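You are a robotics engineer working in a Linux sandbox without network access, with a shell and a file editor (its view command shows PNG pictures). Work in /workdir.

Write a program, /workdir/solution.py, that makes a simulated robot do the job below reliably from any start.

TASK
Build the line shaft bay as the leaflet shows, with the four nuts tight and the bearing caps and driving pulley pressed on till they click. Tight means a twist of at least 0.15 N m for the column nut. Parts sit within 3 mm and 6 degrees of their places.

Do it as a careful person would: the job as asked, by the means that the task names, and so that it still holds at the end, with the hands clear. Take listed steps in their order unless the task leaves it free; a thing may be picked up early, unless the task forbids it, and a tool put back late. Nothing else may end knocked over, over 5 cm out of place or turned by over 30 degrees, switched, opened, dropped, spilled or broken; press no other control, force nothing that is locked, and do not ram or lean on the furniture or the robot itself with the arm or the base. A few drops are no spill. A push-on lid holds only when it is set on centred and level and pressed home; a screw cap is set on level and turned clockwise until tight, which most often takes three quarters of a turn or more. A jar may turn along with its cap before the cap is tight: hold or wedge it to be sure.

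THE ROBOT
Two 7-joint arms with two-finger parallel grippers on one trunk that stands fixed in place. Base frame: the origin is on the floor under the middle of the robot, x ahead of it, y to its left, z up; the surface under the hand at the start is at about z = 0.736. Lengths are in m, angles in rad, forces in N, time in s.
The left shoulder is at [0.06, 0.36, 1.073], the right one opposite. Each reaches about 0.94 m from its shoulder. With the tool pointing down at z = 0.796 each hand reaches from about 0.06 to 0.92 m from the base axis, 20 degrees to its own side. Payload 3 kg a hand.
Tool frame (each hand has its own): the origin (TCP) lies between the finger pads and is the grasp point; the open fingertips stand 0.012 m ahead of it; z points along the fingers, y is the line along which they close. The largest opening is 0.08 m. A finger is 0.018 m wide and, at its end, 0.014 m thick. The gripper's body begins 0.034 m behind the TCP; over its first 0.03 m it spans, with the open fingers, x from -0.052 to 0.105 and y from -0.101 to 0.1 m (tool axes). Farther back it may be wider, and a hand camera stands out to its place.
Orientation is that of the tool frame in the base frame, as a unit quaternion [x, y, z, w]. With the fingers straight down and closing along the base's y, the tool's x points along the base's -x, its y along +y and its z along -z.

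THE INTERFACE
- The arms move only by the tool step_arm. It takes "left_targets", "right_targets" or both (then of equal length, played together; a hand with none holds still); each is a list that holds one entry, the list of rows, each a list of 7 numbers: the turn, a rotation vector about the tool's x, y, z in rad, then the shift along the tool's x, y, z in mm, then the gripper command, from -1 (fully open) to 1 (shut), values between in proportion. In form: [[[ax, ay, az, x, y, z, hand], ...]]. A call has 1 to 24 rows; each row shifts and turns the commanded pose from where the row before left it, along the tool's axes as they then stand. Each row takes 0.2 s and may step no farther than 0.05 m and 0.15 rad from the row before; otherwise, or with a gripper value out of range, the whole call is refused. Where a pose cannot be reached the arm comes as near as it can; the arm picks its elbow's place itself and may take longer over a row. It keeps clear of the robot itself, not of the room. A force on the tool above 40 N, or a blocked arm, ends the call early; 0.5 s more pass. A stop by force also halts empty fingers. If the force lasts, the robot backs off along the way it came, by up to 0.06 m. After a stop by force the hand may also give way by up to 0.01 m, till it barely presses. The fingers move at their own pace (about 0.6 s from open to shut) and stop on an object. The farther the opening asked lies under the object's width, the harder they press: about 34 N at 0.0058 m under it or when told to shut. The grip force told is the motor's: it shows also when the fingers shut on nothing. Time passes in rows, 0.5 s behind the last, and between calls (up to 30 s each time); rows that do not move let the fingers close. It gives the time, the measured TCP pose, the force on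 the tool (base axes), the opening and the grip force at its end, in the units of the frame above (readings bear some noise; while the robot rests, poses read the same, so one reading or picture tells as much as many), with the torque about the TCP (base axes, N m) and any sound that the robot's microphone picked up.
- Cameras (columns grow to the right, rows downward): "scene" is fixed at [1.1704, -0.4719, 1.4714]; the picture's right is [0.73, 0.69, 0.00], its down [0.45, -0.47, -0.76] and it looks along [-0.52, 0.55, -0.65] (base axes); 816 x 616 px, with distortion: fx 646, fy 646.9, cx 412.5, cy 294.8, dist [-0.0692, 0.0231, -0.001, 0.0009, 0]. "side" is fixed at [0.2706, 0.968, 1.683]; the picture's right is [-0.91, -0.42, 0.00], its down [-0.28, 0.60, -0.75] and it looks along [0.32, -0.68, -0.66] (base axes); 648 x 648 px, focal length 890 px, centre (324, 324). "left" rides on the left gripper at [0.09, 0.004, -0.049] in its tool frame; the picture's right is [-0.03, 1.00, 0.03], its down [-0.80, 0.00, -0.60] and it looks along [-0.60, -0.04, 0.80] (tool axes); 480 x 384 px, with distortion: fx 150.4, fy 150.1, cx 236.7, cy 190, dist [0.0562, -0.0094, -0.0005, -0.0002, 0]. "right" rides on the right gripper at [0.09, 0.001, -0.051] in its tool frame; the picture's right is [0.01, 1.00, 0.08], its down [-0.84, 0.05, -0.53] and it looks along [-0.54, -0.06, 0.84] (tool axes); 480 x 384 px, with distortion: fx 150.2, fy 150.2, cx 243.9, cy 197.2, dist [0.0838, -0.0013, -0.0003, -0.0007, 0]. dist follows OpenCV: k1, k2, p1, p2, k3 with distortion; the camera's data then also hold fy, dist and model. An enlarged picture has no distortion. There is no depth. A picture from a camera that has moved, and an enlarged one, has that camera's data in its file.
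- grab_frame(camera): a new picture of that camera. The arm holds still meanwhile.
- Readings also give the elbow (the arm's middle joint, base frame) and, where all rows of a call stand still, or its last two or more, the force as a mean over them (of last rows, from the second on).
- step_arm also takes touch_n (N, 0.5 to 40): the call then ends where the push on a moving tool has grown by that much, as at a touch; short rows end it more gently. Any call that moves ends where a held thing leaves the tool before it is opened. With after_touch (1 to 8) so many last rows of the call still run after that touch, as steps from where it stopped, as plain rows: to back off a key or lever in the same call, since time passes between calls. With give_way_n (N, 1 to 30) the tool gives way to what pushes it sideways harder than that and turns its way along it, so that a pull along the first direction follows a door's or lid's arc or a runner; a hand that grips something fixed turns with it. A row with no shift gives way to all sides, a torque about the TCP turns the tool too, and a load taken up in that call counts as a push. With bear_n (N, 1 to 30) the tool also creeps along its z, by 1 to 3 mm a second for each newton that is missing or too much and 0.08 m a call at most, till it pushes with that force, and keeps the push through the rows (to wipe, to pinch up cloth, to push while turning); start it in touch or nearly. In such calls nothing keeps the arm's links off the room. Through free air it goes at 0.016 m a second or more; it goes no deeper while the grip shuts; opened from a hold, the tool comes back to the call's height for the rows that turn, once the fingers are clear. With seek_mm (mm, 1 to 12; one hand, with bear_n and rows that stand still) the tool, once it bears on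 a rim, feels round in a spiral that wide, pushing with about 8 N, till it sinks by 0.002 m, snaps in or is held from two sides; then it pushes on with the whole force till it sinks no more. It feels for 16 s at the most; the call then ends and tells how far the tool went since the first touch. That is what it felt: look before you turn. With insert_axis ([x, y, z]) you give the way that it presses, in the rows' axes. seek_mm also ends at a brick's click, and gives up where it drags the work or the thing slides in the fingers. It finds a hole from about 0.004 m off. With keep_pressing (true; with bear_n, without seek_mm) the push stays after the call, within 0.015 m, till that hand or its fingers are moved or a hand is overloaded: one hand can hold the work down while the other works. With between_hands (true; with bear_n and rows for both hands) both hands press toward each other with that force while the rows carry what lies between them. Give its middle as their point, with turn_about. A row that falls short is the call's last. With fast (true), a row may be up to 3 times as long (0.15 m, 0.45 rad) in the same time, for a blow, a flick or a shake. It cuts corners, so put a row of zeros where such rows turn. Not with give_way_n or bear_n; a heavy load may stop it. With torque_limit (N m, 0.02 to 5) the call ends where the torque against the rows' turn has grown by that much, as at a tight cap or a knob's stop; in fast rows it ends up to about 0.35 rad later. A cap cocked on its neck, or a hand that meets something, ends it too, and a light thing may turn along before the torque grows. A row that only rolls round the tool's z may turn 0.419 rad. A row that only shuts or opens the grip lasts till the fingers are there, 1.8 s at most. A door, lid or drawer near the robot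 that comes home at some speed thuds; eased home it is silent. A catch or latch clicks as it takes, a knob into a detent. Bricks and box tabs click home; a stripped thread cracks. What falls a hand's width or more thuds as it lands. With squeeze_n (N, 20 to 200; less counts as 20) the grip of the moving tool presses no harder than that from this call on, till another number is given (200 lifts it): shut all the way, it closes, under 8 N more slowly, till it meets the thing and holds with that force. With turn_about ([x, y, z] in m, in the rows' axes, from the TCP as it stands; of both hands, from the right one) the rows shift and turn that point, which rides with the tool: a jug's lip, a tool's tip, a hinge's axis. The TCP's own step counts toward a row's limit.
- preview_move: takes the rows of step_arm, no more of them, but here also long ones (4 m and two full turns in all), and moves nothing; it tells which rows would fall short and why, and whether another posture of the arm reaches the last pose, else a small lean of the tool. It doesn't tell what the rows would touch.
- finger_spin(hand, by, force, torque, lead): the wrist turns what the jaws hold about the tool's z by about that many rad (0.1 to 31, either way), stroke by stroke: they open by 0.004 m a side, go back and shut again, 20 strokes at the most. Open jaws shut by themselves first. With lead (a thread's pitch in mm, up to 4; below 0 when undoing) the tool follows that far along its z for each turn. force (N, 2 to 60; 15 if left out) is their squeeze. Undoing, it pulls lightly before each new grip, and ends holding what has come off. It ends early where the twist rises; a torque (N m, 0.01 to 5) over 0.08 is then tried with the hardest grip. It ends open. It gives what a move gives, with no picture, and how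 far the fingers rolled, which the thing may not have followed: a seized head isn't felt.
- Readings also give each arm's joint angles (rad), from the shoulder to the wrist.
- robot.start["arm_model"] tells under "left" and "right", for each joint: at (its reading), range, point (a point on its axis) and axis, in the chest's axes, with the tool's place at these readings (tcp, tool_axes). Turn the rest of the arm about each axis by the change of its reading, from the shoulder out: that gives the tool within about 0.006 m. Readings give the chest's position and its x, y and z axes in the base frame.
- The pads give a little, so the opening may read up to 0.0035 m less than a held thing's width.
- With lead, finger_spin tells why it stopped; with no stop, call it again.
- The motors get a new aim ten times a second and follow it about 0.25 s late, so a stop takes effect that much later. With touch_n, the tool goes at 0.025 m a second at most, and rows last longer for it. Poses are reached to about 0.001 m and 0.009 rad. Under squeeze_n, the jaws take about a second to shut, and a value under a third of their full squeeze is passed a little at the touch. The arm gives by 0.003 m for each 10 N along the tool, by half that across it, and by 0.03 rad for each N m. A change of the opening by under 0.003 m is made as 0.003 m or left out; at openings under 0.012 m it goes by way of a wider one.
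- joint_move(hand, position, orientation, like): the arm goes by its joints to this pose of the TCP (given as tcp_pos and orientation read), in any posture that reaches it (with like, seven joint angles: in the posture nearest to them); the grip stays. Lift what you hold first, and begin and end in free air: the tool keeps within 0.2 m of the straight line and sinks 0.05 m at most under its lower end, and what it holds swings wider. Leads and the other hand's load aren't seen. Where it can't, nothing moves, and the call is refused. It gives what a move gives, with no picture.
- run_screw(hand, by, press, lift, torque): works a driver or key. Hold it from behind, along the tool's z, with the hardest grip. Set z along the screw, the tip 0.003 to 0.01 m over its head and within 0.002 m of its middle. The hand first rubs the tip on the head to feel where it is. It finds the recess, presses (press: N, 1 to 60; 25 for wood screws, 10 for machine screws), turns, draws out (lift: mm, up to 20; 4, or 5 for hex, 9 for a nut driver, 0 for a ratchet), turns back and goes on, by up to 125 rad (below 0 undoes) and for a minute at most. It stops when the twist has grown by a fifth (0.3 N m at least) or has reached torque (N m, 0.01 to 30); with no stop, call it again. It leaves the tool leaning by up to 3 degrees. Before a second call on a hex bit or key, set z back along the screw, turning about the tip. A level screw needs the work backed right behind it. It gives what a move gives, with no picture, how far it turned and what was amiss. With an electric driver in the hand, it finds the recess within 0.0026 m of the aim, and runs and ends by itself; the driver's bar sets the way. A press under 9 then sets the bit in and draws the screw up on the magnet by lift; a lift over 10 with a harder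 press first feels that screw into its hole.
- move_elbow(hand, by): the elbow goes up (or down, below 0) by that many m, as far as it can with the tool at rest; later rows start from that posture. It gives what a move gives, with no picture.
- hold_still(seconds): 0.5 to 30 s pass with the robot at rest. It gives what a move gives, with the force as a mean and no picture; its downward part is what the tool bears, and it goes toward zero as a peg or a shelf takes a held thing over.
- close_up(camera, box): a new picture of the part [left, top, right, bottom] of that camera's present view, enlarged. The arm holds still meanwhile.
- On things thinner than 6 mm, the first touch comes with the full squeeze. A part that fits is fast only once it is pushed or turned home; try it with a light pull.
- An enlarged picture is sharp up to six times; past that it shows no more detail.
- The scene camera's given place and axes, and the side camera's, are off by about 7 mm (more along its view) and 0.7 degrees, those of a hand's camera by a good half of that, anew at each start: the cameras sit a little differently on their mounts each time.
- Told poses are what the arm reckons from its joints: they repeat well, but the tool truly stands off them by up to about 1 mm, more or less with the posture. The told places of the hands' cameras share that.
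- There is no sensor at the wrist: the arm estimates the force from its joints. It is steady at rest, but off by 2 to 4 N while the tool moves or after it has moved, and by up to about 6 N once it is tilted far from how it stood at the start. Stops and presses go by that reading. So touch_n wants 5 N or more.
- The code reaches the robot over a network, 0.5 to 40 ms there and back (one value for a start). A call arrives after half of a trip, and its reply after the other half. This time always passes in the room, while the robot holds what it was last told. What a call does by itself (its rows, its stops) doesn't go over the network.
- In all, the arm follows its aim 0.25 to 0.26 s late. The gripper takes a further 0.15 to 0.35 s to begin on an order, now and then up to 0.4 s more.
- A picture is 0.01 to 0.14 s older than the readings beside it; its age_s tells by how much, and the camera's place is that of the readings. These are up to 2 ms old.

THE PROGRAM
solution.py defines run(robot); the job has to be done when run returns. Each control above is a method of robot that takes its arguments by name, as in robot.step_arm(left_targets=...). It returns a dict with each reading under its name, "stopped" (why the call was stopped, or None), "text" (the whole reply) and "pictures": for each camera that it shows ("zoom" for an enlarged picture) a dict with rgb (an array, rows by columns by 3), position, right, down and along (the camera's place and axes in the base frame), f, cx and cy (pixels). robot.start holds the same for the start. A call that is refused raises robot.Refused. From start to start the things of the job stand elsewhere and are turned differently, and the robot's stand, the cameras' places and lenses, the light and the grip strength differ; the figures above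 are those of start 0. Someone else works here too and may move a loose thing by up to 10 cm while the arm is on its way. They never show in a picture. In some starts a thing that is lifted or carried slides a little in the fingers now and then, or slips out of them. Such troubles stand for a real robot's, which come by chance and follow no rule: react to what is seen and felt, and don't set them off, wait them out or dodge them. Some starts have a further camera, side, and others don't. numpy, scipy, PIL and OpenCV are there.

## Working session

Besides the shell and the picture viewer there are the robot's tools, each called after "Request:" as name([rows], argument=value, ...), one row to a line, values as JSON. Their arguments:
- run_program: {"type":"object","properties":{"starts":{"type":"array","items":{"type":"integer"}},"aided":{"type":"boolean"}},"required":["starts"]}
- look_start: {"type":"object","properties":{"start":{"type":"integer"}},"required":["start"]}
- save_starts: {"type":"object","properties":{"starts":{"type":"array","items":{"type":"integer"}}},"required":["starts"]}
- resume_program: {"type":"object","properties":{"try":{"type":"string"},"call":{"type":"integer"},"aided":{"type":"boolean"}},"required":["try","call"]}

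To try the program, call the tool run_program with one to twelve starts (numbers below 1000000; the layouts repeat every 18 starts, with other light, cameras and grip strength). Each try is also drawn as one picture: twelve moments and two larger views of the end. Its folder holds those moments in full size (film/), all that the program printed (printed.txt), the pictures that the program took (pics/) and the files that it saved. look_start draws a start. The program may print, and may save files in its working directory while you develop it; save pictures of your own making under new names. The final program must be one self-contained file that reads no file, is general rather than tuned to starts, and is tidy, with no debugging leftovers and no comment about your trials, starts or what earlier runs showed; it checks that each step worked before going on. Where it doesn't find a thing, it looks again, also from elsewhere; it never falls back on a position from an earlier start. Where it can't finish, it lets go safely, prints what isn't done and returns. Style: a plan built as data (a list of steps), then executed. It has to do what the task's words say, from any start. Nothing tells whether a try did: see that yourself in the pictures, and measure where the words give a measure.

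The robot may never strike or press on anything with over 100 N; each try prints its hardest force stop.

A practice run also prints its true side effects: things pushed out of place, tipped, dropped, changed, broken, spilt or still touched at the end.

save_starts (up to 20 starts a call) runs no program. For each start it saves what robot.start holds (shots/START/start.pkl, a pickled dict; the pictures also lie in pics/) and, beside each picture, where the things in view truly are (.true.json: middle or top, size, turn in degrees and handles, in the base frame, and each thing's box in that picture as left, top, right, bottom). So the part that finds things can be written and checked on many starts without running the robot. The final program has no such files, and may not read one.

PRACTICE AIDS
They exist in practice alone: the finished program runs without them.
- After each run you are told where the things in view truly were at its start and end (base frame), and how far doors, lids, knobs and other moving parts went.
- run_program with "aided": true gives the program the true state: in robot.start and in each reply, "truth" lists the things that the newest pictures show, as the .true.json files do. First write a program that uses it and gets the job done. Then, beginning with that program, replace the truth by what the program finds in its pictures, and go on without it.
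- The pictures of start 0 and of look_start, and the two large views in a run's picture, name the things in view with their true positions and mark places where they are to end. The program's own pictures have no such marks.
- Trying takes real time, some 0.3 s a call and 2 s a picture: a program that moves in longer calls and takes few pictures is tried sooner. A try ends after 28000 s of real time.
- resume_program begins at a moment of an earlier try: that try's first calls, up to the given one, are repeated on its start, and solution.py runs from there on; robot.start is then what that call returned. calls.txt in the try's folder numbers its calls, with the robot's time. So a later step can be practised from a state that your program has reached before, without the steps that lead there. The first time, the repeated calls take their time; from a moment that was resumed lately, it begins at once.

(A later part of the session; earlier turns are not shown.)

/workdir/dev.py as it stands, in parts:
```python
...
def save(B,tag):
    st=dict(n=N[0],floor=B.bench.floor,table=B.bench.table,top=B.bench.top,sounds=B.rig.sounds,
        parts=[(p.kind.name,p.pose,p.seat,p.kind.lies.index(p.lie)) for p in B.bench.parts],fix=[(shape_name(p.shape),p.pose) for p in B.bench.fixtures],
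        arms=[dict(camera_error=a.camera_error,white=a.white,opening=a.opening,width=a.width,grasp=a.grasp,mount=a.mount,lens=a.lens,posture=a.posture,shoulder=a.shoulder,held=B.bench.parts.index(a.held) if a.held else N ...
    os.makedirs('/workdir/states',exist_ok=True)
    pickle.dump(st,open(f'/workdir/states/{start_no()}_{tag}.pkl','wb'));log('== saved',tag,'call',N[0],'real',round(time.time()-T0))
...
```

Request:
run_program(starts=[20010,21019,22028,23037,24046,25055,26064,27073,28082,29091,30100,31109], aided=false)

```text
start 20010: the program ran to its end; ended at 1825 s after 1194 calls; force stops 0; side effects: none; picture: runs/062_start20010/film.png
truly, at the start (base frame, m): bay floor middle [0.802, 0.139, 0.764], turned -94.0 degrees; bay column middle [0.793, 0.332, 0.816], turned -47.0 degrees; bay column middle [0.788, 0.447, 0.816], turned -79.0 degrees; bay column middle [0.869, -0.055, 0.816], turned -80.0 degrees; bay column middle [0.935, -0.113, 0.816], turned -102.0 degrees; bay girder middle [0.7, 0.475, 0.761], turned -62.0 degrees; shaft bearing middle [0.627, 0.359, 0.764], turned -71.0 degrees; bay girder middle [0.58, 0.614, 0.761], turned -86.0 degrees; shaft bearing middle [0.575, 0.282, 0.764], turned 101.0 degrees; line shaft middle [0.811, -0.175, 0.782], turned -173.0 degrees; column nut middle [0.657, 0.158, 0.757], turned -63.0 degrees; column nut middle [0.6, 0.247, 0.757], turned -97.0 degrees; column nut middle [0.567, 0.114, 0.757], turned -110.0 degrees; column nut middle [0.754, -0.031, 0.757], turned -35.0 degrees; bearing cap middle [0.644, 0.198, 0.761], turned -78.0 degrees; bearing cap middle [0.733, 0.399, 0.761], turned 98.0 degrees
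truly, at the end (base frame, m): bay floor middle [0.802, 0.139, 0.764], turned -94.0 degrees; bay column middle [0.862, 0.21, 0.836], turned -5.0 degrees; bay column middle [0.851, 0.06, 0.836], turned -94.0 degrees; bay column middle [0.753, 0.218, 0.836], turned -6.0 degrees; bay column middle [0.742, 0.068, 0.836], turned -95.0 degrees; bay girder middle [0.808, 0.214, 0.886], turned -93.0 degrees; shaft bearing middle [0.809, 0.214, 0.905], turned -93.0 degrees; bay girder middle [0.797, 0.064, 0.886], turned -94.0 degrees; shaft bearing middle [0.797, 0.064, 0.905], turned 86.0 degrees; line shaft middle [0.802, 0.127, 0.907], turned -5.0 degrees; column nut middle [0.862, 0.21, 0.898], turned -76.0 degrees; column nut middle [0.753, 0.218, 0.898], turned -127.0 degrees; column nut middle [0.742, 0.068, 0.898], turned -140.0 degrees; column nut middle [0.851, 0.06, 0.898], turned 43.0 degrees; bearing cap middle [0.797, 0.064, 0.925], turned -94.0 degrees; bearing cap middle [0.809, 0.214, 0.925], turned 87.0 degrees
left bearing: the bearing is not where it was
The line shaft bay is built.

start 21019: the program ran to its end; ended at 1919 s after 1310 calls; force stops 0; side effects: none; picture: runs/062_start21019/film.png
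truly, at the start (base frame, m): bay floor middle [0.75, -0.132, 0.754], turned -79.0 degrees; bay column middle [0.784, 0.083, 0.805], turned -104.0 degrees; bay column middle [0.917, 0.078, 0.805], turned -88.0 degrees; bay column middle [0.895, -0.272, 0.805], turned -71.0 degrees; bay column middle [0.851, -0.385, 0.805], turned -95.0 degrees; bay girder middle [0.709, 0.2, 0.75], turned -101.0 degrees; shaft bearing middle [0.691, 0.09, 0.753], turned -80.0 degrees; bay girder middle [0.664, 0.286, 0.75], turned -84.0 degrees; shaft bearing middle [0.859, 0.199, 0.753], turned -73.0 degrees; line shaft middle [0.672, -0.419, 0.771], turned -170.0 degrees; column nut middle [0.547, -0.09, 0.747], turned -132.0 degrees; column nut middle [0.634, 0.04, 0.747], turned -121.0 degrees; column nut middle [0.588, -0.127, 0.747], turned -116.0 degrees; column nut middle [0.614, -0.217, 0.747], turned -128.0 degrees; bearing cap middle [0.562, -0.014, 0.75], turned -99.0 degrees; bearing cap middle [0.571, 0.103, 0.75], turned -91.0 degrees
truly, at the end (base frame, m): bay floor middle [0.75, -0.132, 0.754], turned -79.0 degrees; bay column middle [0.682, -0.068, 0.825], turned 100.0 degrees; bay column middle [0.71, -0.216, 0.825], turned -80.0 degrees; bay column middle [0.817, -0.195, 0.825], turned -80.0 degrees; bay column middle [0.79, -0.048, 0.825], turned -80.0 degrees; bay girder middle [0.737, -0.058, 0.875], turned -78.0 degrees; shaft bearing middle [0.737, -0.058, 0.894], turned -78.0 degrees; bay girder middle [0.764, -0.206, 0.875], turned -78.0 degrees; shaft bearing middle [0.765, -0.206, 0.894], turned -79.0 degrees; line shaft middle [0.753, -0.144, 0.896], turned -169.0 degrees; column nut middle [0.71, -0.216, 0.887], turned -172.0 degrees; column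 nut middle [0.79, -0.048, 0.887], turned -177.0 degrees; column nut middle [0.682, -0.068, 0.887], turned -140.0 degrees; column nut middle [0.817, -0.195, 0.887], turned -151.0 degrees; bearing cap middle [0.765, -0.206, 0.914], turned -78.0 degrees; bearing cap middle [0.737, -0.058, 0.914], turned -79.0 degrees
near left column: the column slipped out of the fingers
near left column: the column slipped out of the fingers
right bearing: the bearing slipped out of the fingers
right cap: the cap slipped out of the fingers
The line shaft bay is built.

start 22028: the program ran to its end; ended at 1629 s after 1082 calls; force stops 0; side effects: none; picture: runs/062_start22028/film.png
truly, at the start (base frame, m): bay floor middle [0.759, -0.131, 0.756], turned -94.0 degrees; bay column middle [0.888, 0.051, 0.808], turned -119.0 degrees; bay column middle [0.932, 0.147, 0.808], turned -147.0 degrees; bay column middle [0.842, -0.382, 0.808], turned -73.0 degrees; bay column middle [0.867, -0.465, 0.808], turned -59.0 degrees; bay girder middle [0.731, 0.226, 0.752], turned -99.0 degrees; shaft bearing middle [0.632, 0.055, 0.755], turned 89.0 degrees; bay girder middle [0.815, 0.31, 0.752], turned -75.0 degrees; shaft bearing middle [0.62, 0.108, 0.755], turned -100.0 degrees; line shaft middle [0.692, -0.404, 0.774], turned 146.0 degrees; column nut middle [0.596, -0.03, 0.749], turned -113.0 degrees; column nut middle [0.597, -0.098, 0.749], turned -96.0 degrees; column nut middle [0.603, -0.175, 0.749], turned -61.0 degrees; column nut middle [0.56, -0.181, 0.749], turned -88.0 degrees; bearing cap middle [0.832, 0.137, 0.753], turned 112.0 degrees; bearing cap middle [0.787, 0.102, 0.753], turned -81.0 degrees
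truly, at the end (base frame, m): bay floor middle [0.759, -0.131, 0.756], turned -94.0 degrees; bay column middle [0.71, -0.052, 0.828], turned 174.0 degrees; bay column middle [0.699, -0.202, 0.828], turned 174.0 degrees; bay column middle [0.82, -0.06, 0.828], turned -95.0 degrees; bay column middle [0.808, -0.21, 0.828], turned -95.0 degrees; bay girder middle [0.766, -0.057, 0.877], turned -93.0 degrees; shaft bearing middle [0.766, -0.056, 0.896], turned 87.0 degrees; bay girder middle [0.754, -0.206, 0.877], turned 87.0 degrees; shaft bearing middle [0.755, -0.206, 0.896], turned -94.0 degrees; line shaft middle [0.759, -0.145, 0.899], turned 176.0 degrees; column nut middle [0.71, -0.052, 0.89], turned -118.0 degrees; column nut middle [0.82, -0.06, 0.89], turned -129.0 degrees; column nut middle [0.808, -0.21, 0.89], turned -81.0 degrees; column nut middle [0.699, -0.202, 0.89], turned -110.0 degrees; bearing cap middle [0.755, -0.206, 0.916], turned -93.0 degrees; bearing cap middle [0.766, -0.056, 0.916], turned -93.0 degrees
right girder: the girder is not where it was
The line shaft bay is built.

start 23037: the program ran to its end; ended at 1466 s after 1062 calls; force stops 0; side effects: none; picture: runs/062_start23037/film.png
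truly, at the start (base frame, m): bay floor middle [0.717, -0.125, 0.758], turned -109.0 degrees; bay column middle [0.812, 0.088, 0.81], turned -62.0 degrees; bay column middle [0.907, 0.127, 0.81], turned -136.0 degrees; bay column middle [0.819, -0.327, 0.81], turned -88.0 degrees; bay column middle [0.84, -0.404, 0.81], turned -113.0 degrees; bay girder middle [0.776, 0.18, 0.754], turned -82.0 degrees; shaft bearing middle [0.824, 0.008, 0.757], turned -109.0 degrees; bay girder middle [0.67, 0.295, 0.754], turned -146.0 degrees; shaft bearing middle [0.764, 0.058, 0.757], turned -81.0 degrees; line shaft middle [0.669, -0.456, 0.776], turned 151.0 degrees; column nut middle [0.557, -0.091, 0.751], turned -82.0 degrees; column nut middle [0.686, 0.075, 0.751], turned -117.0 degrees; column nut middle [0.582, -0.057, 0.751], turned -73.0 degrees; column nut middle [0.612, -0.282, 0.751], turned -118.0 degrees; bearing cap middle [0.612, -0.002, 0.755], turned -103.0 degrees; bearing cap middle [0.637, 0.044, 0.755], turned -76.0 degrees
truly, at the end (base frame, m): bay floor middle [0.717, -0.125, 0.758], turned -109.0 degrees; bay column middle [0.689, -0.036, 0.83], turned -109.0 degrees; bay column middle [0.641, -0.178, 0.83], turned 160.0 degrees; bay column middle [0.793, -0.071, 0.83], turned -19.0 degrees; bay column middle [0.745, -0.213, 0.83], turned -19.0 degrees; bay girder middle [0.741, -0.054, 0.879], turned -107.0 degrees; shaft bearing middle [0.741, -0.054, 0.898], turned -107.0 degrees; bay girder middle [0.693, -0.196, 0.879], turned 72.0 degrees; shaft bearing middle [0.694, -0.196, 0.898], turned 72.0 degrees; line shaft middle [0.713, -0.137, 0.901], turned 161.0 degrees; column nut middle [0.641, -0.178, 0.892], turned -132.0 degrees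; column nut middle [0.793, -0.071, 0.892], turned -153.0 degrees; column nut middle [0.689, -0.036, 0.892], turned -87.0 degrees; column nut middle [0.745, -0.213, 0.892], turned 176.0 degrees; bearing cap middle [0.694, -0.196, 0.918], turned -108.0 degrees; bearing cap middle [0.741, -0.054, 0.918], turned -107.0 degrees
The line shaft bay is built.

start 24046: the program ran to its end; ended at 1517 s after 1042 calls; force stops 0; side effects: none; picture: runs/062_start24046/film.png
truly, at the start (base frame, m): bay floor middle [0.719, -0.096, 0.764], turned -93.0 degrees; bay column middle [0.861, 0.118, 0.816], turned -135.0 degrees; bay column middle [0.857, 0.185, 0.816], turned -134.0 degrees; bay column middle [0.759, -0.298, 0.816], turned -106.0 degrees; bay column middle [0.892, -0.348, 0.816], turned -110.0 degrees; bay girder middle [0.767, 0.234, 0.76], turned -86.0 degrees; shaft bearing middle [0.695, 0.097, 0.763], turned -72.0 degrees; bay girder middle [0.768, 0.341, 0.76], turned -116.0 degrees; shaft bearing middle [0.573, 0.078, 0.763], turned 75.0 degrees; line shaft middle [0.699, -0.441, 0.781], turned 141.0 degrees; column nut middle [0.562, -0.069, 0.757], turned -131.0 degrees; column nut middle [0.564, 0.019, 0.757], turned -59.0 degrees; column nut middle [0.646, -0.253, 0.757], turned -109.0 degrees; column nut middle [0.586, -0.253, 0.757], turned -110.0 degrees; bearing cap middle [0.632, 0.088, 0.761], turned -82.0 degrees; bearing cap middle [0.679, 0.185, 0.761], turned 113.0 degrees
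truly, at the end (base frame, m): bay floor middle [0.719, -0.096, 0.764], turned -93.0 degrees; bay column middle [0.661, -0.169, 0.836], turned 176.0 degrees; bay column middle [0.668, -0.019, 0.836], turned 176.0 degrees; bay column middle [0.777, -0.024, 0.836], turned -3.0 degrees; bay column middle [0.771, -0.174, 0.836], turned -94.0 degrees; bay girder middle [0.723, -0.022, 0.885], turned -92.0 degrees; shaft bearing middle [0.724, -0.022, 0.904], turned -92.0 degrees; bay girder middle [0.716, -0.172, 0.885], turned 88.0 degrees; shaft bearing middle [0.716, -0.172, 0.904], turned 87.0 degrees; line shaft middle [0.719, -0.11, 0.906], turned 177.0 degrees; column nut middle [0.777, -0.024, 0.898], turned -153.0 degrees; column nut middle [0.661, -0.169, 0.898], turned -102.0 degrees; column nut middle [0.771, -0.174, 0.898], turned 169.0 degrees; column nut middle [0.668, -0.019, 0.898], turned -134.0 degrees; bearing cap middle [0.724, -0.022, 0.924], turned -92.0 degrees; bearing cap middle [0.716, -0.172, 0.924], turned -94.0 degrees
near left nut: the fingers missed the nut
The line shaft bay is built.

start 25055: the program ran to its end; ended at 1602 s after 1151 calls; force stops 0; side effects: none; picture: runs/062_start25055/film.png
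truly, at the start (base frame, m): bay floor middle [0.717, -0.168, 0.752], turned -90.0 degrees; bay column middle [0.808, 0.046, 0.804], turned -91.0 degrees; bay column middle [0.899, -0.025, 0.804], turned -82.0 degrees; bay column middle [0.826, -0.387, 0.804], turned -102.0 degrees; bay column middle [0.887, -0.434, 0.804], turned -69.0 degrees; bay girder middle [0.736, 0.17, 0.748], turned -88.0 degrees; shaft bearing middle [0.747, 0.105, 0.752], turned -126.0 degrees; bay girder middle [0.763, 0.224, 0.748], turned -95.0 degrees; shaft bearing middle [0.565, 0.068, 0.752], turned -71.0 degrees; line shaft middle [0.697, -0.425, 0.77], turned -178.0 degrees; column nut middle [0.584, -0.15, 0.745], turned -63.0 degrees; column nut middle [0.555, -0.027, 0.745], turned -67.0 degrees; column nut middle [0.559, -0.213, 0.745], turned -122.0 degrees; column nut middle [0.527, -0.246, 0.745], turned -74.0 degrees; bearing cap middle [0.696, 0.043, 0.749], turned -72.0 degrees; bearing cap middle [0.625, 0.074, 0.749], turned -123.0 degrees
truly, at the end (base frame, m): bay floor middle [0.717, -0.168, 0.752], turned -90.0 degrees; bay column middle [0.662, -0.093, 0.824], turned 178.0 degrees; bay column middle [0.662, -0.243, 0.824], turned -2.0 degrees; bay column middle [0.772, -0.093, 0.824], turned -91.0 degrees; bay column middle [0.772, -0.243, 0.824], turned -91.0 degrees; bay girder middle [0.718, -0.093, 0.873], turned -90.0 degrees; shaft bearing middle [0.718, -0.243, 0.893], turned -90.0 degrees; bay girder middle [0.717, -0.243, 0.873], turned -89.0 degrees; shaft bearing middle [0.719, -0.093, 0.893], turned -90.0 degrees; line shaft middle [0.718, -0.181, 0.895], turned 180.0 degrees; column nut middle [0.772, -0.093, 0.886], turned -108.0 degrees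; column nut middle [0.662, -0.093, 0.886], turned -84.0 degrees; column nut middle [0.772, -0.243, 0.886], turned -138.0 degrees; column nut middle [0.662, -0.243, 0.886], turned -91.0 degrees; bearing cap middle [0.718, -0.243, 0.913], turned -89.0 degrees; bearing cap middle [0.719, -0.093, 0.913], turned -90.0 degrees
driving pulley: the pulley slipped out of the fingers
driving pulley: the right arm fell short of its aim
The line shaft bay is built.

start 26064: the program ran to its end; ended at 1563 s after 995 calls; force stops 0; side effects: none; picture: runs/062_start26064/film.png
truly, at the start (base frame, m): bay floor middle [0.762, 0.062, 0.751], turned -100.0 degrees; bay column middle [0.836, 0.271, 0.803], turned -100.0 degrees; bay column middle [0.782, 0.262, 0.803], turned -70.0 degrees; bay column middle [0.881, -0.091, 0.803], turned -92.0 degrees; bay column middle [0.948, -0.145, 0.803], turned -110.0 degrees; bay girder middle [0.559, 0.366, 0.747], turned -62.0 degrees; shaft bearing middle [0.718, 0.281, 0.75], turned -74.0 degrees; bay girder middle [0.73, 0.429, 0.747], turned -83.0 degrees; shaft bearing middle [0.789, 0.357, 0.75], turned -91.0 degrees; line shaft middle [0.778, -0.219, 0.769], turned 177.0 degrees; column nut middle [0.624, 0.053, 0.744], turned -99.0 degrees; column nut middle [0.56, 0.06, 0.744], turned -108.0 degrees; column nut middle [0.619, -0.016, 0.744], turned -107.0 degrees; column nut middle [0.692, -0.099, 0.744], turned -88.0 degrees; bearing cap middle [0.623, 0.279, 0.748], turned -67.0 degrees; bearing cap middle [0.564, 0.32, 0.748], turned -56.0 degrees
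truly, at the end (base frame, m): bay floor middle [0.762, 0.062, 0.751], turned -100.0 degrees; bay column middle [0.803, -0.022, 0.823], turned -101.0 degrees; bay column middle [0.83, 0.126, 0.823], turned -101.0 degrees; bay column middle [0.722, 0.145, 0.823], turned -12.0 degrees; bay column middle [0.695, -0.002, 0.823], turned -12.0 degrees; bay girder middle [0.749, -0.012, 0.872], turned 81.0 degrees; shaft bearing middle [0.777, 0.135, 0.891], turned -100.0 degrees; bay girder middle [0.776, 0.135, 0.872], turned -100.0 degrees; shaft bearing middle [0.749, -0.013, 0.891], turned -99.0 degrees; line shaft middle [0.761, 0.05, 0.894], turned -11.0 degrees; column nut middle [0.83, 0.126, 0.885], turned -110.0 degrees; column nut middle [0.722, 0.145, 0.885], turned -122.0 degrees; column nut middle [0.803, -0.022, 0.885], turned -135.0 degrees; column nut middle [0.695, -0.002, 0.885], turned -175.0 degrees; bearing cap middle [0.777, 0.135, 0.911], turned -100.0 degrees; bearing cap middle [0.749, -0.013, 0.911], turned -99.0 degrees
right bearing: the bearing slipped out of the fingers
The line shaft bay is built.

start 27073: the program ran to its end; ended at 1679 s after 1149 calls; force stops 0; side effects: none; picture: runs/062_start27073/film.png
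truly, at the start (base frame, m): bay floor middle [0.807, -0.135, 0.753], turned -106.0 degrees; bay column middle [0.818, 0.034, 0.805], turned -53.0 degrees; bay column middle [0.893, 0.085, 0.805], turned -89.0 degrees; bay column middle [0.788, -0.302, 0.805], turned -71.0 degrees; bay column middle [0.892, -0.383, 0.805], turned -109.0 degrees; bay girder middle [0.77, 0.233, 0.749], turned -99.0 degrees; shaft bearing middle [0.571, 0.089, 0.753], turned 80.0 degrees; bay girder middle [0.778, 0.319, 0.749], turned -111.0 degrees; shaft bearing middle [0.719, 0.115, 0.753], turned 52.0 degrees; line shaft middle [0.711, -0.425, 0.771], turned 172.0 degrees; column nut middle [0.633, -0.122, 0.746], turned -104.0 degrees; column nut middle [0.673, -0.032, 0.746], turned -66.0 degrees; column nut middle [0.561, -0.047, 0.746], turned -101.0 degrees; column nut middle [0.612, -0.239, 0.746], turned -118.0 degrees; bearing cap middle [0.661, 0.098, 0.75], turned -80.0 degrees; bearing cap middle [0.806, 0.148, 0.75], turned -94.0 degrees
truly, at the end (base frame, m): bay floor middle [0.807, -0.135, 0.753], turned -106.0 degrees; bay column middle [0.881, -0.078, 0.825], turned -107.0 degrees; bay column middle [0.733, -0.192, 0.825], turned -108.0 degrees; bay column middle [0.838, -0.222, 0.825], turned -18.0 degrees; bay column middle [0.775, -0.048, 0.825], turned -18.0 degrees; bay girder middle [0.828, -0.064, 0.874], turned 74.0 degrees; shaft bearing middle [0.786, -0.208, 0.894], turned 74.0 degrees; bay girder middle [0.786, -0.208, 0.874], turned 74.0 degrees; shaft bearing middle [0.829, -0.063, 0.894], turned 74.0 degrees; line shaft middle [0.803, -0.148, 0.896], turned 164.0 degrees; column nut middle [0.775, -0.048, 0.887], turned -126.0 degrees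; column nut middle [0.881, -0.078, 0.887], turned -3.0 degrees; column nut middle [0.733, -0.192, 0.887], turned -138.0 degrees; column nut middle [0.838, -0.222, 0.887], turned -123.0 degrees; bearing cap middle [0.829, -0.063, 0.914], turned -105.0 degrees; bearing cap middle [0.786, -0.208, 0.914], turned -107.0 degrees
near left nut: the fingers missed the nut
right cap: the cap slipped out of the fingers
The line shaft bay is built.

start 28082: the program ran to its end; ended at 1414 s after 948 calls; force stops 0; side effects: none; picture: runs/062_start28082/film.png
truly, at the start (base frame, m): bay floor middle [0.79, 0.14, 0.751], turned -73.0 degrees; bay column middle [0.73, 0.358, 0.803], turned -37.0 degrees; bay column middle [0.842, 0.407, 0.803], turned -58.0 degrees; bay column middle [0.882, 0.002, 0.803], turned -105.0 degrees; bay column middle [0.93, -0.096, 0.803], turned -65.0 degrees; bay girder middle [0.602, 0.428, 0.747], turned -97.0 degrees; shaft bearing middle [0.663, 0.36, 0.751], turned -80.0 degrees; bay girder middle [0.586, 0.562, 0.747], turned -77.0 degrees; shaft bearing middle [0.513, 0.34, 0.751], turned 85.0 degrees; line shaft middle [0.826, -0.127, 0.769], turned -175.0 degrees; column nut middle [0.624, 0.146, 0.744], turned -66.0 degrees; column nut middle [0.622, 0.235, 0.744], turned -77.0 degrees; column nut middle [0.614, 0.01, 0.744], turned -94.0 degrees; column nut middle [0.682, 0.033, 0.744], turned -36.0 degrees; bearing cap middle [0.588, 0.345, 0.748], turned -65.0 degrees; bearing cap middle [0.713, 0.457, 0.748], turned 138.0 degrees
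truly, at the end (base frame, m): bay floor middle [0.79, 0.14, 0.751], turned -73.0 degrees; bay column middle [0.82, 0.228, 0.823], turned -74.0 degrees; bay column middle [0.866, 0.085, 0.823], turned 17.0 degrees; bay column middle [0.716, 0.195, 0.823], turned -74.0 degrees; bay column middle [0.761, 0.052, 0.823], turned -74.0 degrees; bay girder middle [0.768, 0.211, 0.872], turned -72.0 degrees; shaft bearing middle [0.768, 0.211, 0.892], turned -72.0 degrees; bay girder middle [0.814, 0.069, 0.872], turned -72.0 degrees; shaft bearing middle [0.814, 0.069, 0.892], turned 108.0 degrees; line shaft middle [0.795, 0.128, 0.894], turned 18.0 degrees; column nut middle [0.716, 0.195, 0.885], turned -95.0 degrees; column nut middle [0.82, 0.228, 0.885], turned -90.0 degrees; column nut middle [0.761, 0.052, 0.885], turned -107.0 degrees; column nut middle [0.866, 0.085, 0.885], turned -55.0 degrees; bearing cap middle [0.768, 0.211, 0.912], turned -72.0 degrees; bearing cap middle [0.814, 0.069, 0.912], turned 108.0 degrees
The line shaft bay is built.

start 29091: the program ran to its end; ended at 1634 s after 1099 calls; force stops 0; side effects: none; picture: runs/062_start29091/film.png
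truly, at the start (base frame, m): bay floor middle [0.779, -0.114, 0.763], turned -100.0 degrees; bay column middle [0.85, 0.065, 0.815], turned -90.0 degrees; bay column middle [0.869, 0.136, 0.815], turned -67.0 degrees; bay column middle [0.879, -0.299, 0.815], turned -139.0 degrees; bay column middle [0.826, -0.415, 0.815], turned -102.0 degrees; bay girder middle [0.693, 0.229, 0.76], turned -94.0 degrees; shaft bearing middle [0.737, 0.087, 0.763], turned -67.0 degrees; bay girder middle [0.761, 0.368, 0.76], turned -91.0 degrees; shaft bearing middle [0.643, 0.079, 0.763], turned -63.0 degrees; line shaft middle [0.728, -0.445, 0.781], turned -162.0 degrees; column nut middle [0.589, -0.085, 0.756], turned -92.0 degrees; column nut middle [0.635, 0.028, 0.756], turned -124.0 degrees; column nut middle [0.619, -0.147, 0.756], turned -97.0 degrees; column nut middle [0.602, -0.267, 0.756], turned -87.0 degrees; bearing cap middle [0.799, 0.134, 0.76], turned -74.0 degrees; bearing cap middle [0.631, 0.135, 0.76], turned -95.0 degrees
truly, at the end (base frame, m): bay floor middle [0.779, -0.114, 0.763], turned -100.0 degrees; bay column middle [0.738, -0.031, 0.835], turned -101.0 degrees; bay column middle [0.712, -0.179, 0.835], turned -101.0 degrees; bay column middle [0.846, -0.05, 0.835], turned 169.0 degrees; bay column middle [0.82, -0.197, 0.835], turned -100.0 degrees; bay girder middle [0.793, -0.041, 0.885], turned 81.0 degrees; shaft bearing middle [0.766, -0.188, 0.904], turned -100.0 degrees; bay girder middle [0.766, -0.188, 0.885], turned 81.0 degrees; shaft bearing middle [0.793, -0.041, 0.904], turned -100.0 degrees; line shaft middle [0.777, -0.127, 0.906], turned 170.0 degrees; column nut middle [0.738, -0.031, 0.897], turned -103.0 degrees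; column nut middle [0.846, -0.05, 0.897], turned -156.0 degrees; column nut middle [0.82, -0.197, 0.897], turned -108.0 degrees; column nut middle [0.712, -0.179, 0.897], turned -98.0 degrees; bearing cap middle [0.766, -0.188, 0.924], turned -100.0 degrees; bearing cap middle [0.793, -0.041, 0.924], turned -100.0 degrees
The line shaft bay is built.

start 30100: the program ran to its end; ended at 2459 s after 1534 calls; force stops 0; side effects: none; picture: runs/062_start30100/film.png
truly, at the start (base frame, m): bay floor middle [0.784, 0.012, 0.761], turned -76.0 degrees; bay column middle [0.858, 0.271, 0.813], turned -77.0 degrees; bay column middle [0.88, 0.359, 0.813], turned -48.0 degrees; bay column middle [0.853, -0.135, 0.813], turned -65.0 degrees; bay column middle [0.958, -0.219, 0.813], turned -68.0 degrees; bay girder middle [0.663, 0.397, 0.758], turned -47.0 degrees; shaft bearing middle [0.779, 0.269, 0.761], turned -87.0 degrees; bay girder middle [0.617, 0.471, 0.758], turned -62.0 degrees; shaft bearing middle [0.773, 0.216, 0.761], turned -94.0 degrees; line shaft middle [0.76, -0.291, 0.779], turned -162.0 degrees; column nut middle [0.639, 0.055, 0.754], turned -74.0 degrees; column nut middle [0.576, 0.111, 0.754], turned -61.0 degrees; column nut middle [0.625, -0.019, 0.754], turned -67.0 degrees; column nut middle [0.66, -0.063, 0.754], turned -41.0 degrees; bearing cap middle [0.585, 0.237, 0.758], turned -57.0 degrees; bearing cap middle [0.69, 0.188, 0.758], turned -67.0 degrees
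truly, at the end (base frame, m): bay floor middle [0.784, 0.012, 0.761], turned -76.0 degrees; bay column middle [0.819, 0.098, 0.833], turned -76.0 degrees; bay column middle [0.713, 0.071, 0.833], turned -77.0 degrees; bay column middle [0.856, -0.047, 0.833], turned -77.0 degrees; bay column middle [0.75, -0.075, 0.833], turned -77.0 degrees; bay girder middle [0.767, 0.084, 0.883], turned -75.0 degrees; shaft bearing middle [0.804, -0.061, 0.902], turned -75.0 degrees; bay girder middle [0.804, -0.061, 0.883], turned 105.0 degrees; shaft bearing middle [0.767, 0.084, 0.902], turned -75.0 degrees; line shaft middle [0.789, -0.001, 0.904], turned -166.0 degrees; column nut middle [0.75, -0.075, 0.895], turned 63.0 degrees; column nut middle [0.856, -0.047, 0.895], turned -109.0 degrees; column nut middle [0.713, 0.071, 0.895], turned -152.0 degrees; column nut middle [0.819, 0.098, 0.895], turned -30.0 degrees; bearing cap middle [0.804, -0.061, 0.922], turned -76.0 degrees; bearing cap middle [0.767, 0.084, 0.922], turned -76.0 degrees
far left nut: the nut slipped out of the fingers
far right nut: the nut slipped out of the fingers
far right nut: the nut slipped out of the fingers
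far right nut: the nut is not where it was
far right nut: the nut slipped out of the fingers
near right nut: the nut slipped out of the fingers
near right nut: the nut slipped out of the fingers
The line shaft bay is built.

start 31109: the program ran to its end; ended at 1582 s after 1067 calls; force stops 0; side effects: none; picture: runs/062_start31109/film.png
truly, at the start (base frame, m): bay floor middle [0.769, -0.215, 0.764], turned -97.0 degrees; bay column middle [0.75, -0.044, 0.816], turned -109.0 degrees; bay column middle [0.84, 0.028, 0.816], turned -116.0 degrees; bay column middle [0.817, -0.412, 0.816], turned -117.0 degrees; bay column middle [0.775, -0.447, 0.816], turned -74.0 degrees; bay girder middle [0.759, 0.156, 0.76], turned -99.0 degrees; shaft bearing middle [0.647, -0.002, 0.764], turned -93.0 degrees; bay girder middle [0.769, 0.224, 0.76], turned -99.0 degrees; shaft bearing middle [0.798, 0.1, 0.764], turned -89.0 degrees; line shaft middle [0.66, -0.471, 0.782], turned 177.0 degrees; column nut middle [0.559, -0.12, 0.757], turned -131.0 degrees; column nut middle [0.641, -0.112, 0.757], turned -116.0 degrees; column nut middle [0.635, -0.205, 0.757], turned -150.0 degrees; column nut middle [0.53, -0.169, 0.757], turned -80.0 degrees; bearing cap middle [0.629, 0.082, 0.761], turned -77.0 degrees; bearing cap middle [0.715, 0.01, 0.761], turned -103.0 degrees
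truly, at the end (base frame, m): bay floor middle [0.769, -0.215, 0.764], turned -97.0 degrees; bay column middle [0.833, -0.147, 0.836], turned 172.0 degrees; bay column middle [0.706, -0.282, 0.836], turned 171.0 degrees; bay column middle [0.724, -0.133, 0.836], turned -9.0 degrees; bay column middle [0.815, -0.296, 0.836], turned -99.0 degrees; bay girder middle [0.778, -0.141, 0.885], turned 83.0 degrees; shaft bearing middle [0.779, -0.141, 0.905], turned -97.0 degrees; bay girder middle [0.76, -0.29, 0.885], turned 83.0 degrees; shaft bearing middle [0.76, -0.289, 0.905], turned -97.0 degrees; line shaft middle [0.768, -0.227, 0.907], turned 173.0 degrees; column nut middle [0.724, -0.133, 0.898], turned -159.0 degrees; column nut middle [0.833, -0.147, 0.898], turned -128.0 degrees; column nut middle [0.815, -0.296, 0.898], turned -147.0 degrees; column nut middle [0.706, -0.282, 0.898], turned -123.0 degrees; bearing cap middle [0.76, -0.289, 0.924], turned -98.0 degrees; bearing cap middle [0.779, -0.141, 0.924], turned -98.0 degrees
The line shaft bay is built.
```

View /workdir/runs/062_start25055/film.png

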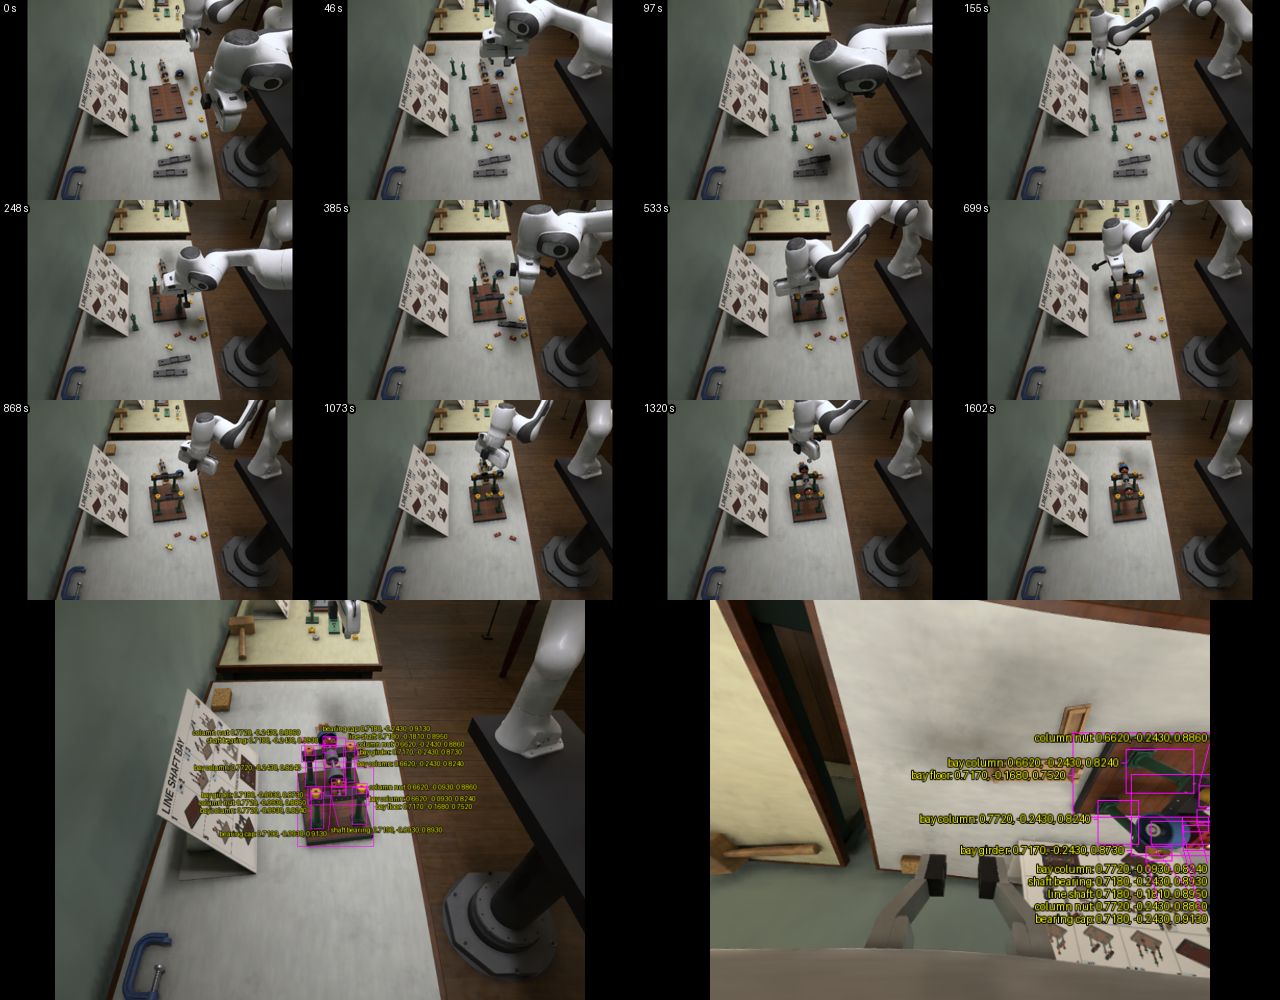

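```bash
cd /workdir && ls runs/062_start25055 runs/062_start25055/film; for d in runs/062_*; do echo "$d snaps=$(grep -ci 'snap\|click' $d/calls.txt) thuds=$(grep -ci thud $d/calls.txt)"; done; tail -5 runs/062_start25055/calls.txt
```

```text
runs/062_start25055:
calls.txt
film
film.png
pics
printed.txt
solution.py

runs/062_start25055/film:
00_0s.png
01_46s.png
02_97s.png
03_155s.png
04_248s.png
05_385s.png
06_533s.png
07_699s.png
08_868s.png
09_1073s.png
10_1320s.png
11_1602s.png
runs/062_start20010 snaps=0 thuds=0
runs/062_start21019 snaps=0 thuds=0
runs/062_start22028 snaps=0 thuds=0
runs/062_start23037 snaps=0 thuds=0
runs/062_start24046 snaps=0 thuds=0
runs/062_start25055 snaps=0 thuds=0
runs/062_start26064 snaps=0 thuds=0
runs/062_start27073 snaps=0 thuds=0
runs/062_start28082 snaps=0 thuds=0
runs/062_start29091 snaps=0 thuds=0
runs/062_start30100 snaps=0 thuds=0
runs/062_start31109 snaps=0 thuds=0
1147 1592.8 s step_arm
1148 1597.1 s step_arm
1149 1597.8 s step_arm
1150 1598.9 s step_arm
1151 1602.5 s step_arm
```

```bash
cd /workdir && cat > t60.py <<'P'
import numpy as np
# end truth of run 062: floor; 4 columns; 2 girders; 2 bearings; shaft; 4 nuts; 2 caps  (mm, deg)
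D = {
20010:"802 139 764 -94;862 210 836 -5;851 60 836 -94;753 218 836 -6;742 68 836 -95;808 214 886 -93;797 64 886 -94;809 214 905 -93;797 64 905 86;802 127 907 -5;862 210 898 0;753 218 898 0;742 68 898 0;851 60 898 0;797 64 925 -94;809 214 925 87",
21019:"750 -132 754 -79;682 -68 825 100;710 -216 825 -80;817 -195 825 -80;790 -48 825 -80;737 -58 875 -78;764 -206 875 -78;737 -58 894 -78;765 -206 894 -79;753 -144 896 -169;710 -216 887 0;790 -48 887 0;682 -68 887 0;817 -195 887 0;765 -206 914 -78;737 -58 914 -79",
22028:"759 -131 756 -94;710 -52 828 174;699 -202 828 174;820 -60 828 -95;808 -210 828 -95;766 -57 877 -93;754 -206 877 87;766 -56 896 87;755 -206 896 -94;759 -145 899 176;710 -52 890 0;820 -60 890 0;808 -210 890 0;699 -202 890 0;755 -206 916 -93;766 -56 916 -93",
23037:"717 -125 758 -109;689 -36 830 -109;641 -178 830 160;793 -71 830 -19;745 -213 830 -19;741 -54 879 -107;693 -196 879 72;741 -54 898 -107;694 -196 898 72;713 -137 901 161;641 -178 892 0;793 -71 892 0;689 -36 892 0;745 -213 892 0;694 -196 918 -108;741 -54 918 -107",
24046:"719 -96 764 -93;661 -169 836 176;668 -19 836 176;777 -24 836 -3;771 -174 836 -94;723 -22 885 -92;716 -172 885 88;724 -22 904 -92;716 -172 904 87;719 -110 906 177;777 -24 898 0;661 -169 898 0;771 -174 898 0;668 -19 898 0;724 -22 924 -92;716 -172 924 -94",
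25055:"717 -168 752 -90;662 -93 824 178;662 -243 824 -2;772 -93 824 -91;772 -243 824 -91;718 -93 873 -90;717 -243 873 -89;718 -243 893 -90;719 -93 893 -90;718 -181 895 180;772 -93 886 0;662 -93 886 0;772 -243 886 0;662 -243 886 0;718 -243 913 -89;719 -93 913 -90",
26064:"762 62 751 -100;803 -22 823 -101;830 126 823 -101;722 145 823 -12;695 -2 823 -12;749 -12 872 81;776 135 872 -100;777 135 891 -100;749 -13 891 -99;761 50 894 -11;830 126 885 0;722 145 885 0;803 -22 885 0;695 -2 885 0;777 135 911 -100;749 -13 911 -99",
27073:"807 -135 753 -106;881 -78 825 -107;733 -192 825 -108;838 -222 825 -18;775 -48 825 -18;828 -64 874 74;786 -208 874 74;786 -208 894 74;829 -63 894 74;803 -148 896 164;775 -48 887 0;881 -78 887 0;733 -192 887 0;838 -222 887 0;829 -63 914 -105;786 -208 914 -107",
28082:"790 140 751 -73;820 228 823 -74;866 85 823 17;716 195 823 -74;761 52 823 -74;768 211 872 -72;814 69 872 -72;768 211 892 -72;814 69 892 108;795 128 894 18;716 195 885 0;820 228 885 0;761 52 885 0;866 85 885 0;768 211 912 -72;814 69 912 108",
29091:"779 -114 763 -100;738 -31 835 -101;712 -179 835 -101;846 -50 835 169;820 -197 835 -100;793 -41 885 81;766 -188 885 81;766 -188 904 -100;793 -41 904 -100;777 -127 906 170;738 -31 897 0;846 -50 897 0;820 -197 897 0;712 -179 897 0;766 -188 924 -100;793 -41 924 -100",
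30100:"784 12 761 -76;819 98 833 -76;713 71 833 -77;856 -47 833 -77;750 -75 833 -77;767 84 883 -75;804 -61 883 105;804 -61 902 -75;767 84 902 -75;789 -1 904 -166;750 -75 895 0;856 -47 895 0;713 71 895 0;819 98 895 0;804 -61 922 -76;767 84 922 -76",
31109:"769 -215 764 -97;833 -147 836 172;706 -282 836 171;724 -133 836 -9;815 -296 836 -99;778 -141 885 83;760 -290 885 83;779 -141 905 -97;760 -289 905 -97;768 -227 907 173;724 -133 898 0;833 -147 898 0;815 -296 898 0;706 -282 898 0;760 -289 924 -98;779 -141 924 -98",
}
kinds = ['col']*4+['gir']*2+['bea']*2+['sha']+['nut']*4+['cap']*2
H = dict(col=72,gir=121.3,bea=140.5,sha=142.7,nut=134,cap=160.4)
for s,t in D.items():
    r = np.array([[float(v) for v in p.split()] for p in t.split(';')])
    f = r[0]; a=np.radians(f[3]); R=np.array([[np.cos(a),np.sin(a)],[-np.sin(a),np.cos(a)]])
    wd=wa=0
    for k,p in zip(kinds,r[1:]):
        u,v = R@(p[:2]-f[:2])
        tu,tv = (12.7,0) if k=='sha' else (75*np.sign(u), 55*np.sign(v) if k in('col','nut') else 0)
        wd=max(wd,np.linalg.norm([u-tu,v-tv,p[2]-f[2]-H[k]]))
        if k!='nut': wa=max(wa,abs((p[3]-f[3]+45)%90-45))
    print(s,'worst offset %.1f mm, worst turn %.0f deg'%(wd,wa))
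P
python3 t60.py
python3 - <<'P'
import glob
from PIL import Image, ImageDraw
import numpy as np, cv2
ims=[]
for d in sorted(glob.glob('/workdir/runs/062_*')):
    f=sorted(glob.glob(d+'/film/*.png'))[-1]
    im=Image.open(f).convert('RGB'); print(d[-5:], im.size, end='; ')
    im=im.resize((480,int(480*im.size[1]/im.size[0]))); ImageDraw.Draw(im).text((4,4),d[-5:],fill='yellow'); ims.append(im)
h=max(i.size[1] for i in ims)
M=Image.new('RGB',(480*4,h*3))
for k,i in enumerate(ims): M.paste(i,((k%4)*480,(k//4)*h))
M.save('/workdir/v/end062.png')
P
for d in runs/062_*; do ls $d/pics | grep png | tail -2 | tr '\n' ' '; echo; done
```

```text
20010 worst offset 1.9 mm, worst turn 2 deg
21019 worst offset 1.6 mm, worst turn 1 deg
22028 worst offset 2.0 mm, worst turn 2 deg
23037 worst offset 1.5 mm, worst turn 2 deg
24046 worst offset 1.6 mm, worst turn 1 deg
25055 worst offset 2.1 mm, worst turn 2 deg
26064 worst offset 2.2 mm, worst turn 2 deg
27073 worst offset 1.5 mm, worst turn 2 deg
28082 worst offset 2.3 mm, worst turn 1 deg
29091 worst offset 1.5 mm, worst turn 1 deg
30100 worst offset 2.1 mm, worst turn 1 deg
31109 worst offset 1.1 mm, worst turn 2 deg
20010 (640, 400); 21019 (640, 400); 22028 (640, 400); 23037 (640, 400); 24046 (640, 400); 25055 (640, 400); 26064 (640, 400); 27073 (640, 400); 28082 (640, 400); 29091 (640, 400); 30100 (640, 400); 31109 (640, 400); 992_zoom.png 999_zoom.png 
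984_zoom.png 987_zoom.png 
996_zoom.png 999_zoom.png 
982_zoom.png 985_zoom.png 
986_zoom.png 989_zoom.png 
991_zoom.png 996_zoom.png 
995_zoom.png 999_zoom.png 
998_zoom.png 999_zoom.png 
981_zoom.png 984_zoom.png 
994_zoom.png 997_zoom.png 
987_zoom.png 991_zoom.png 
983_zoom.png 986_zoom.png 
```

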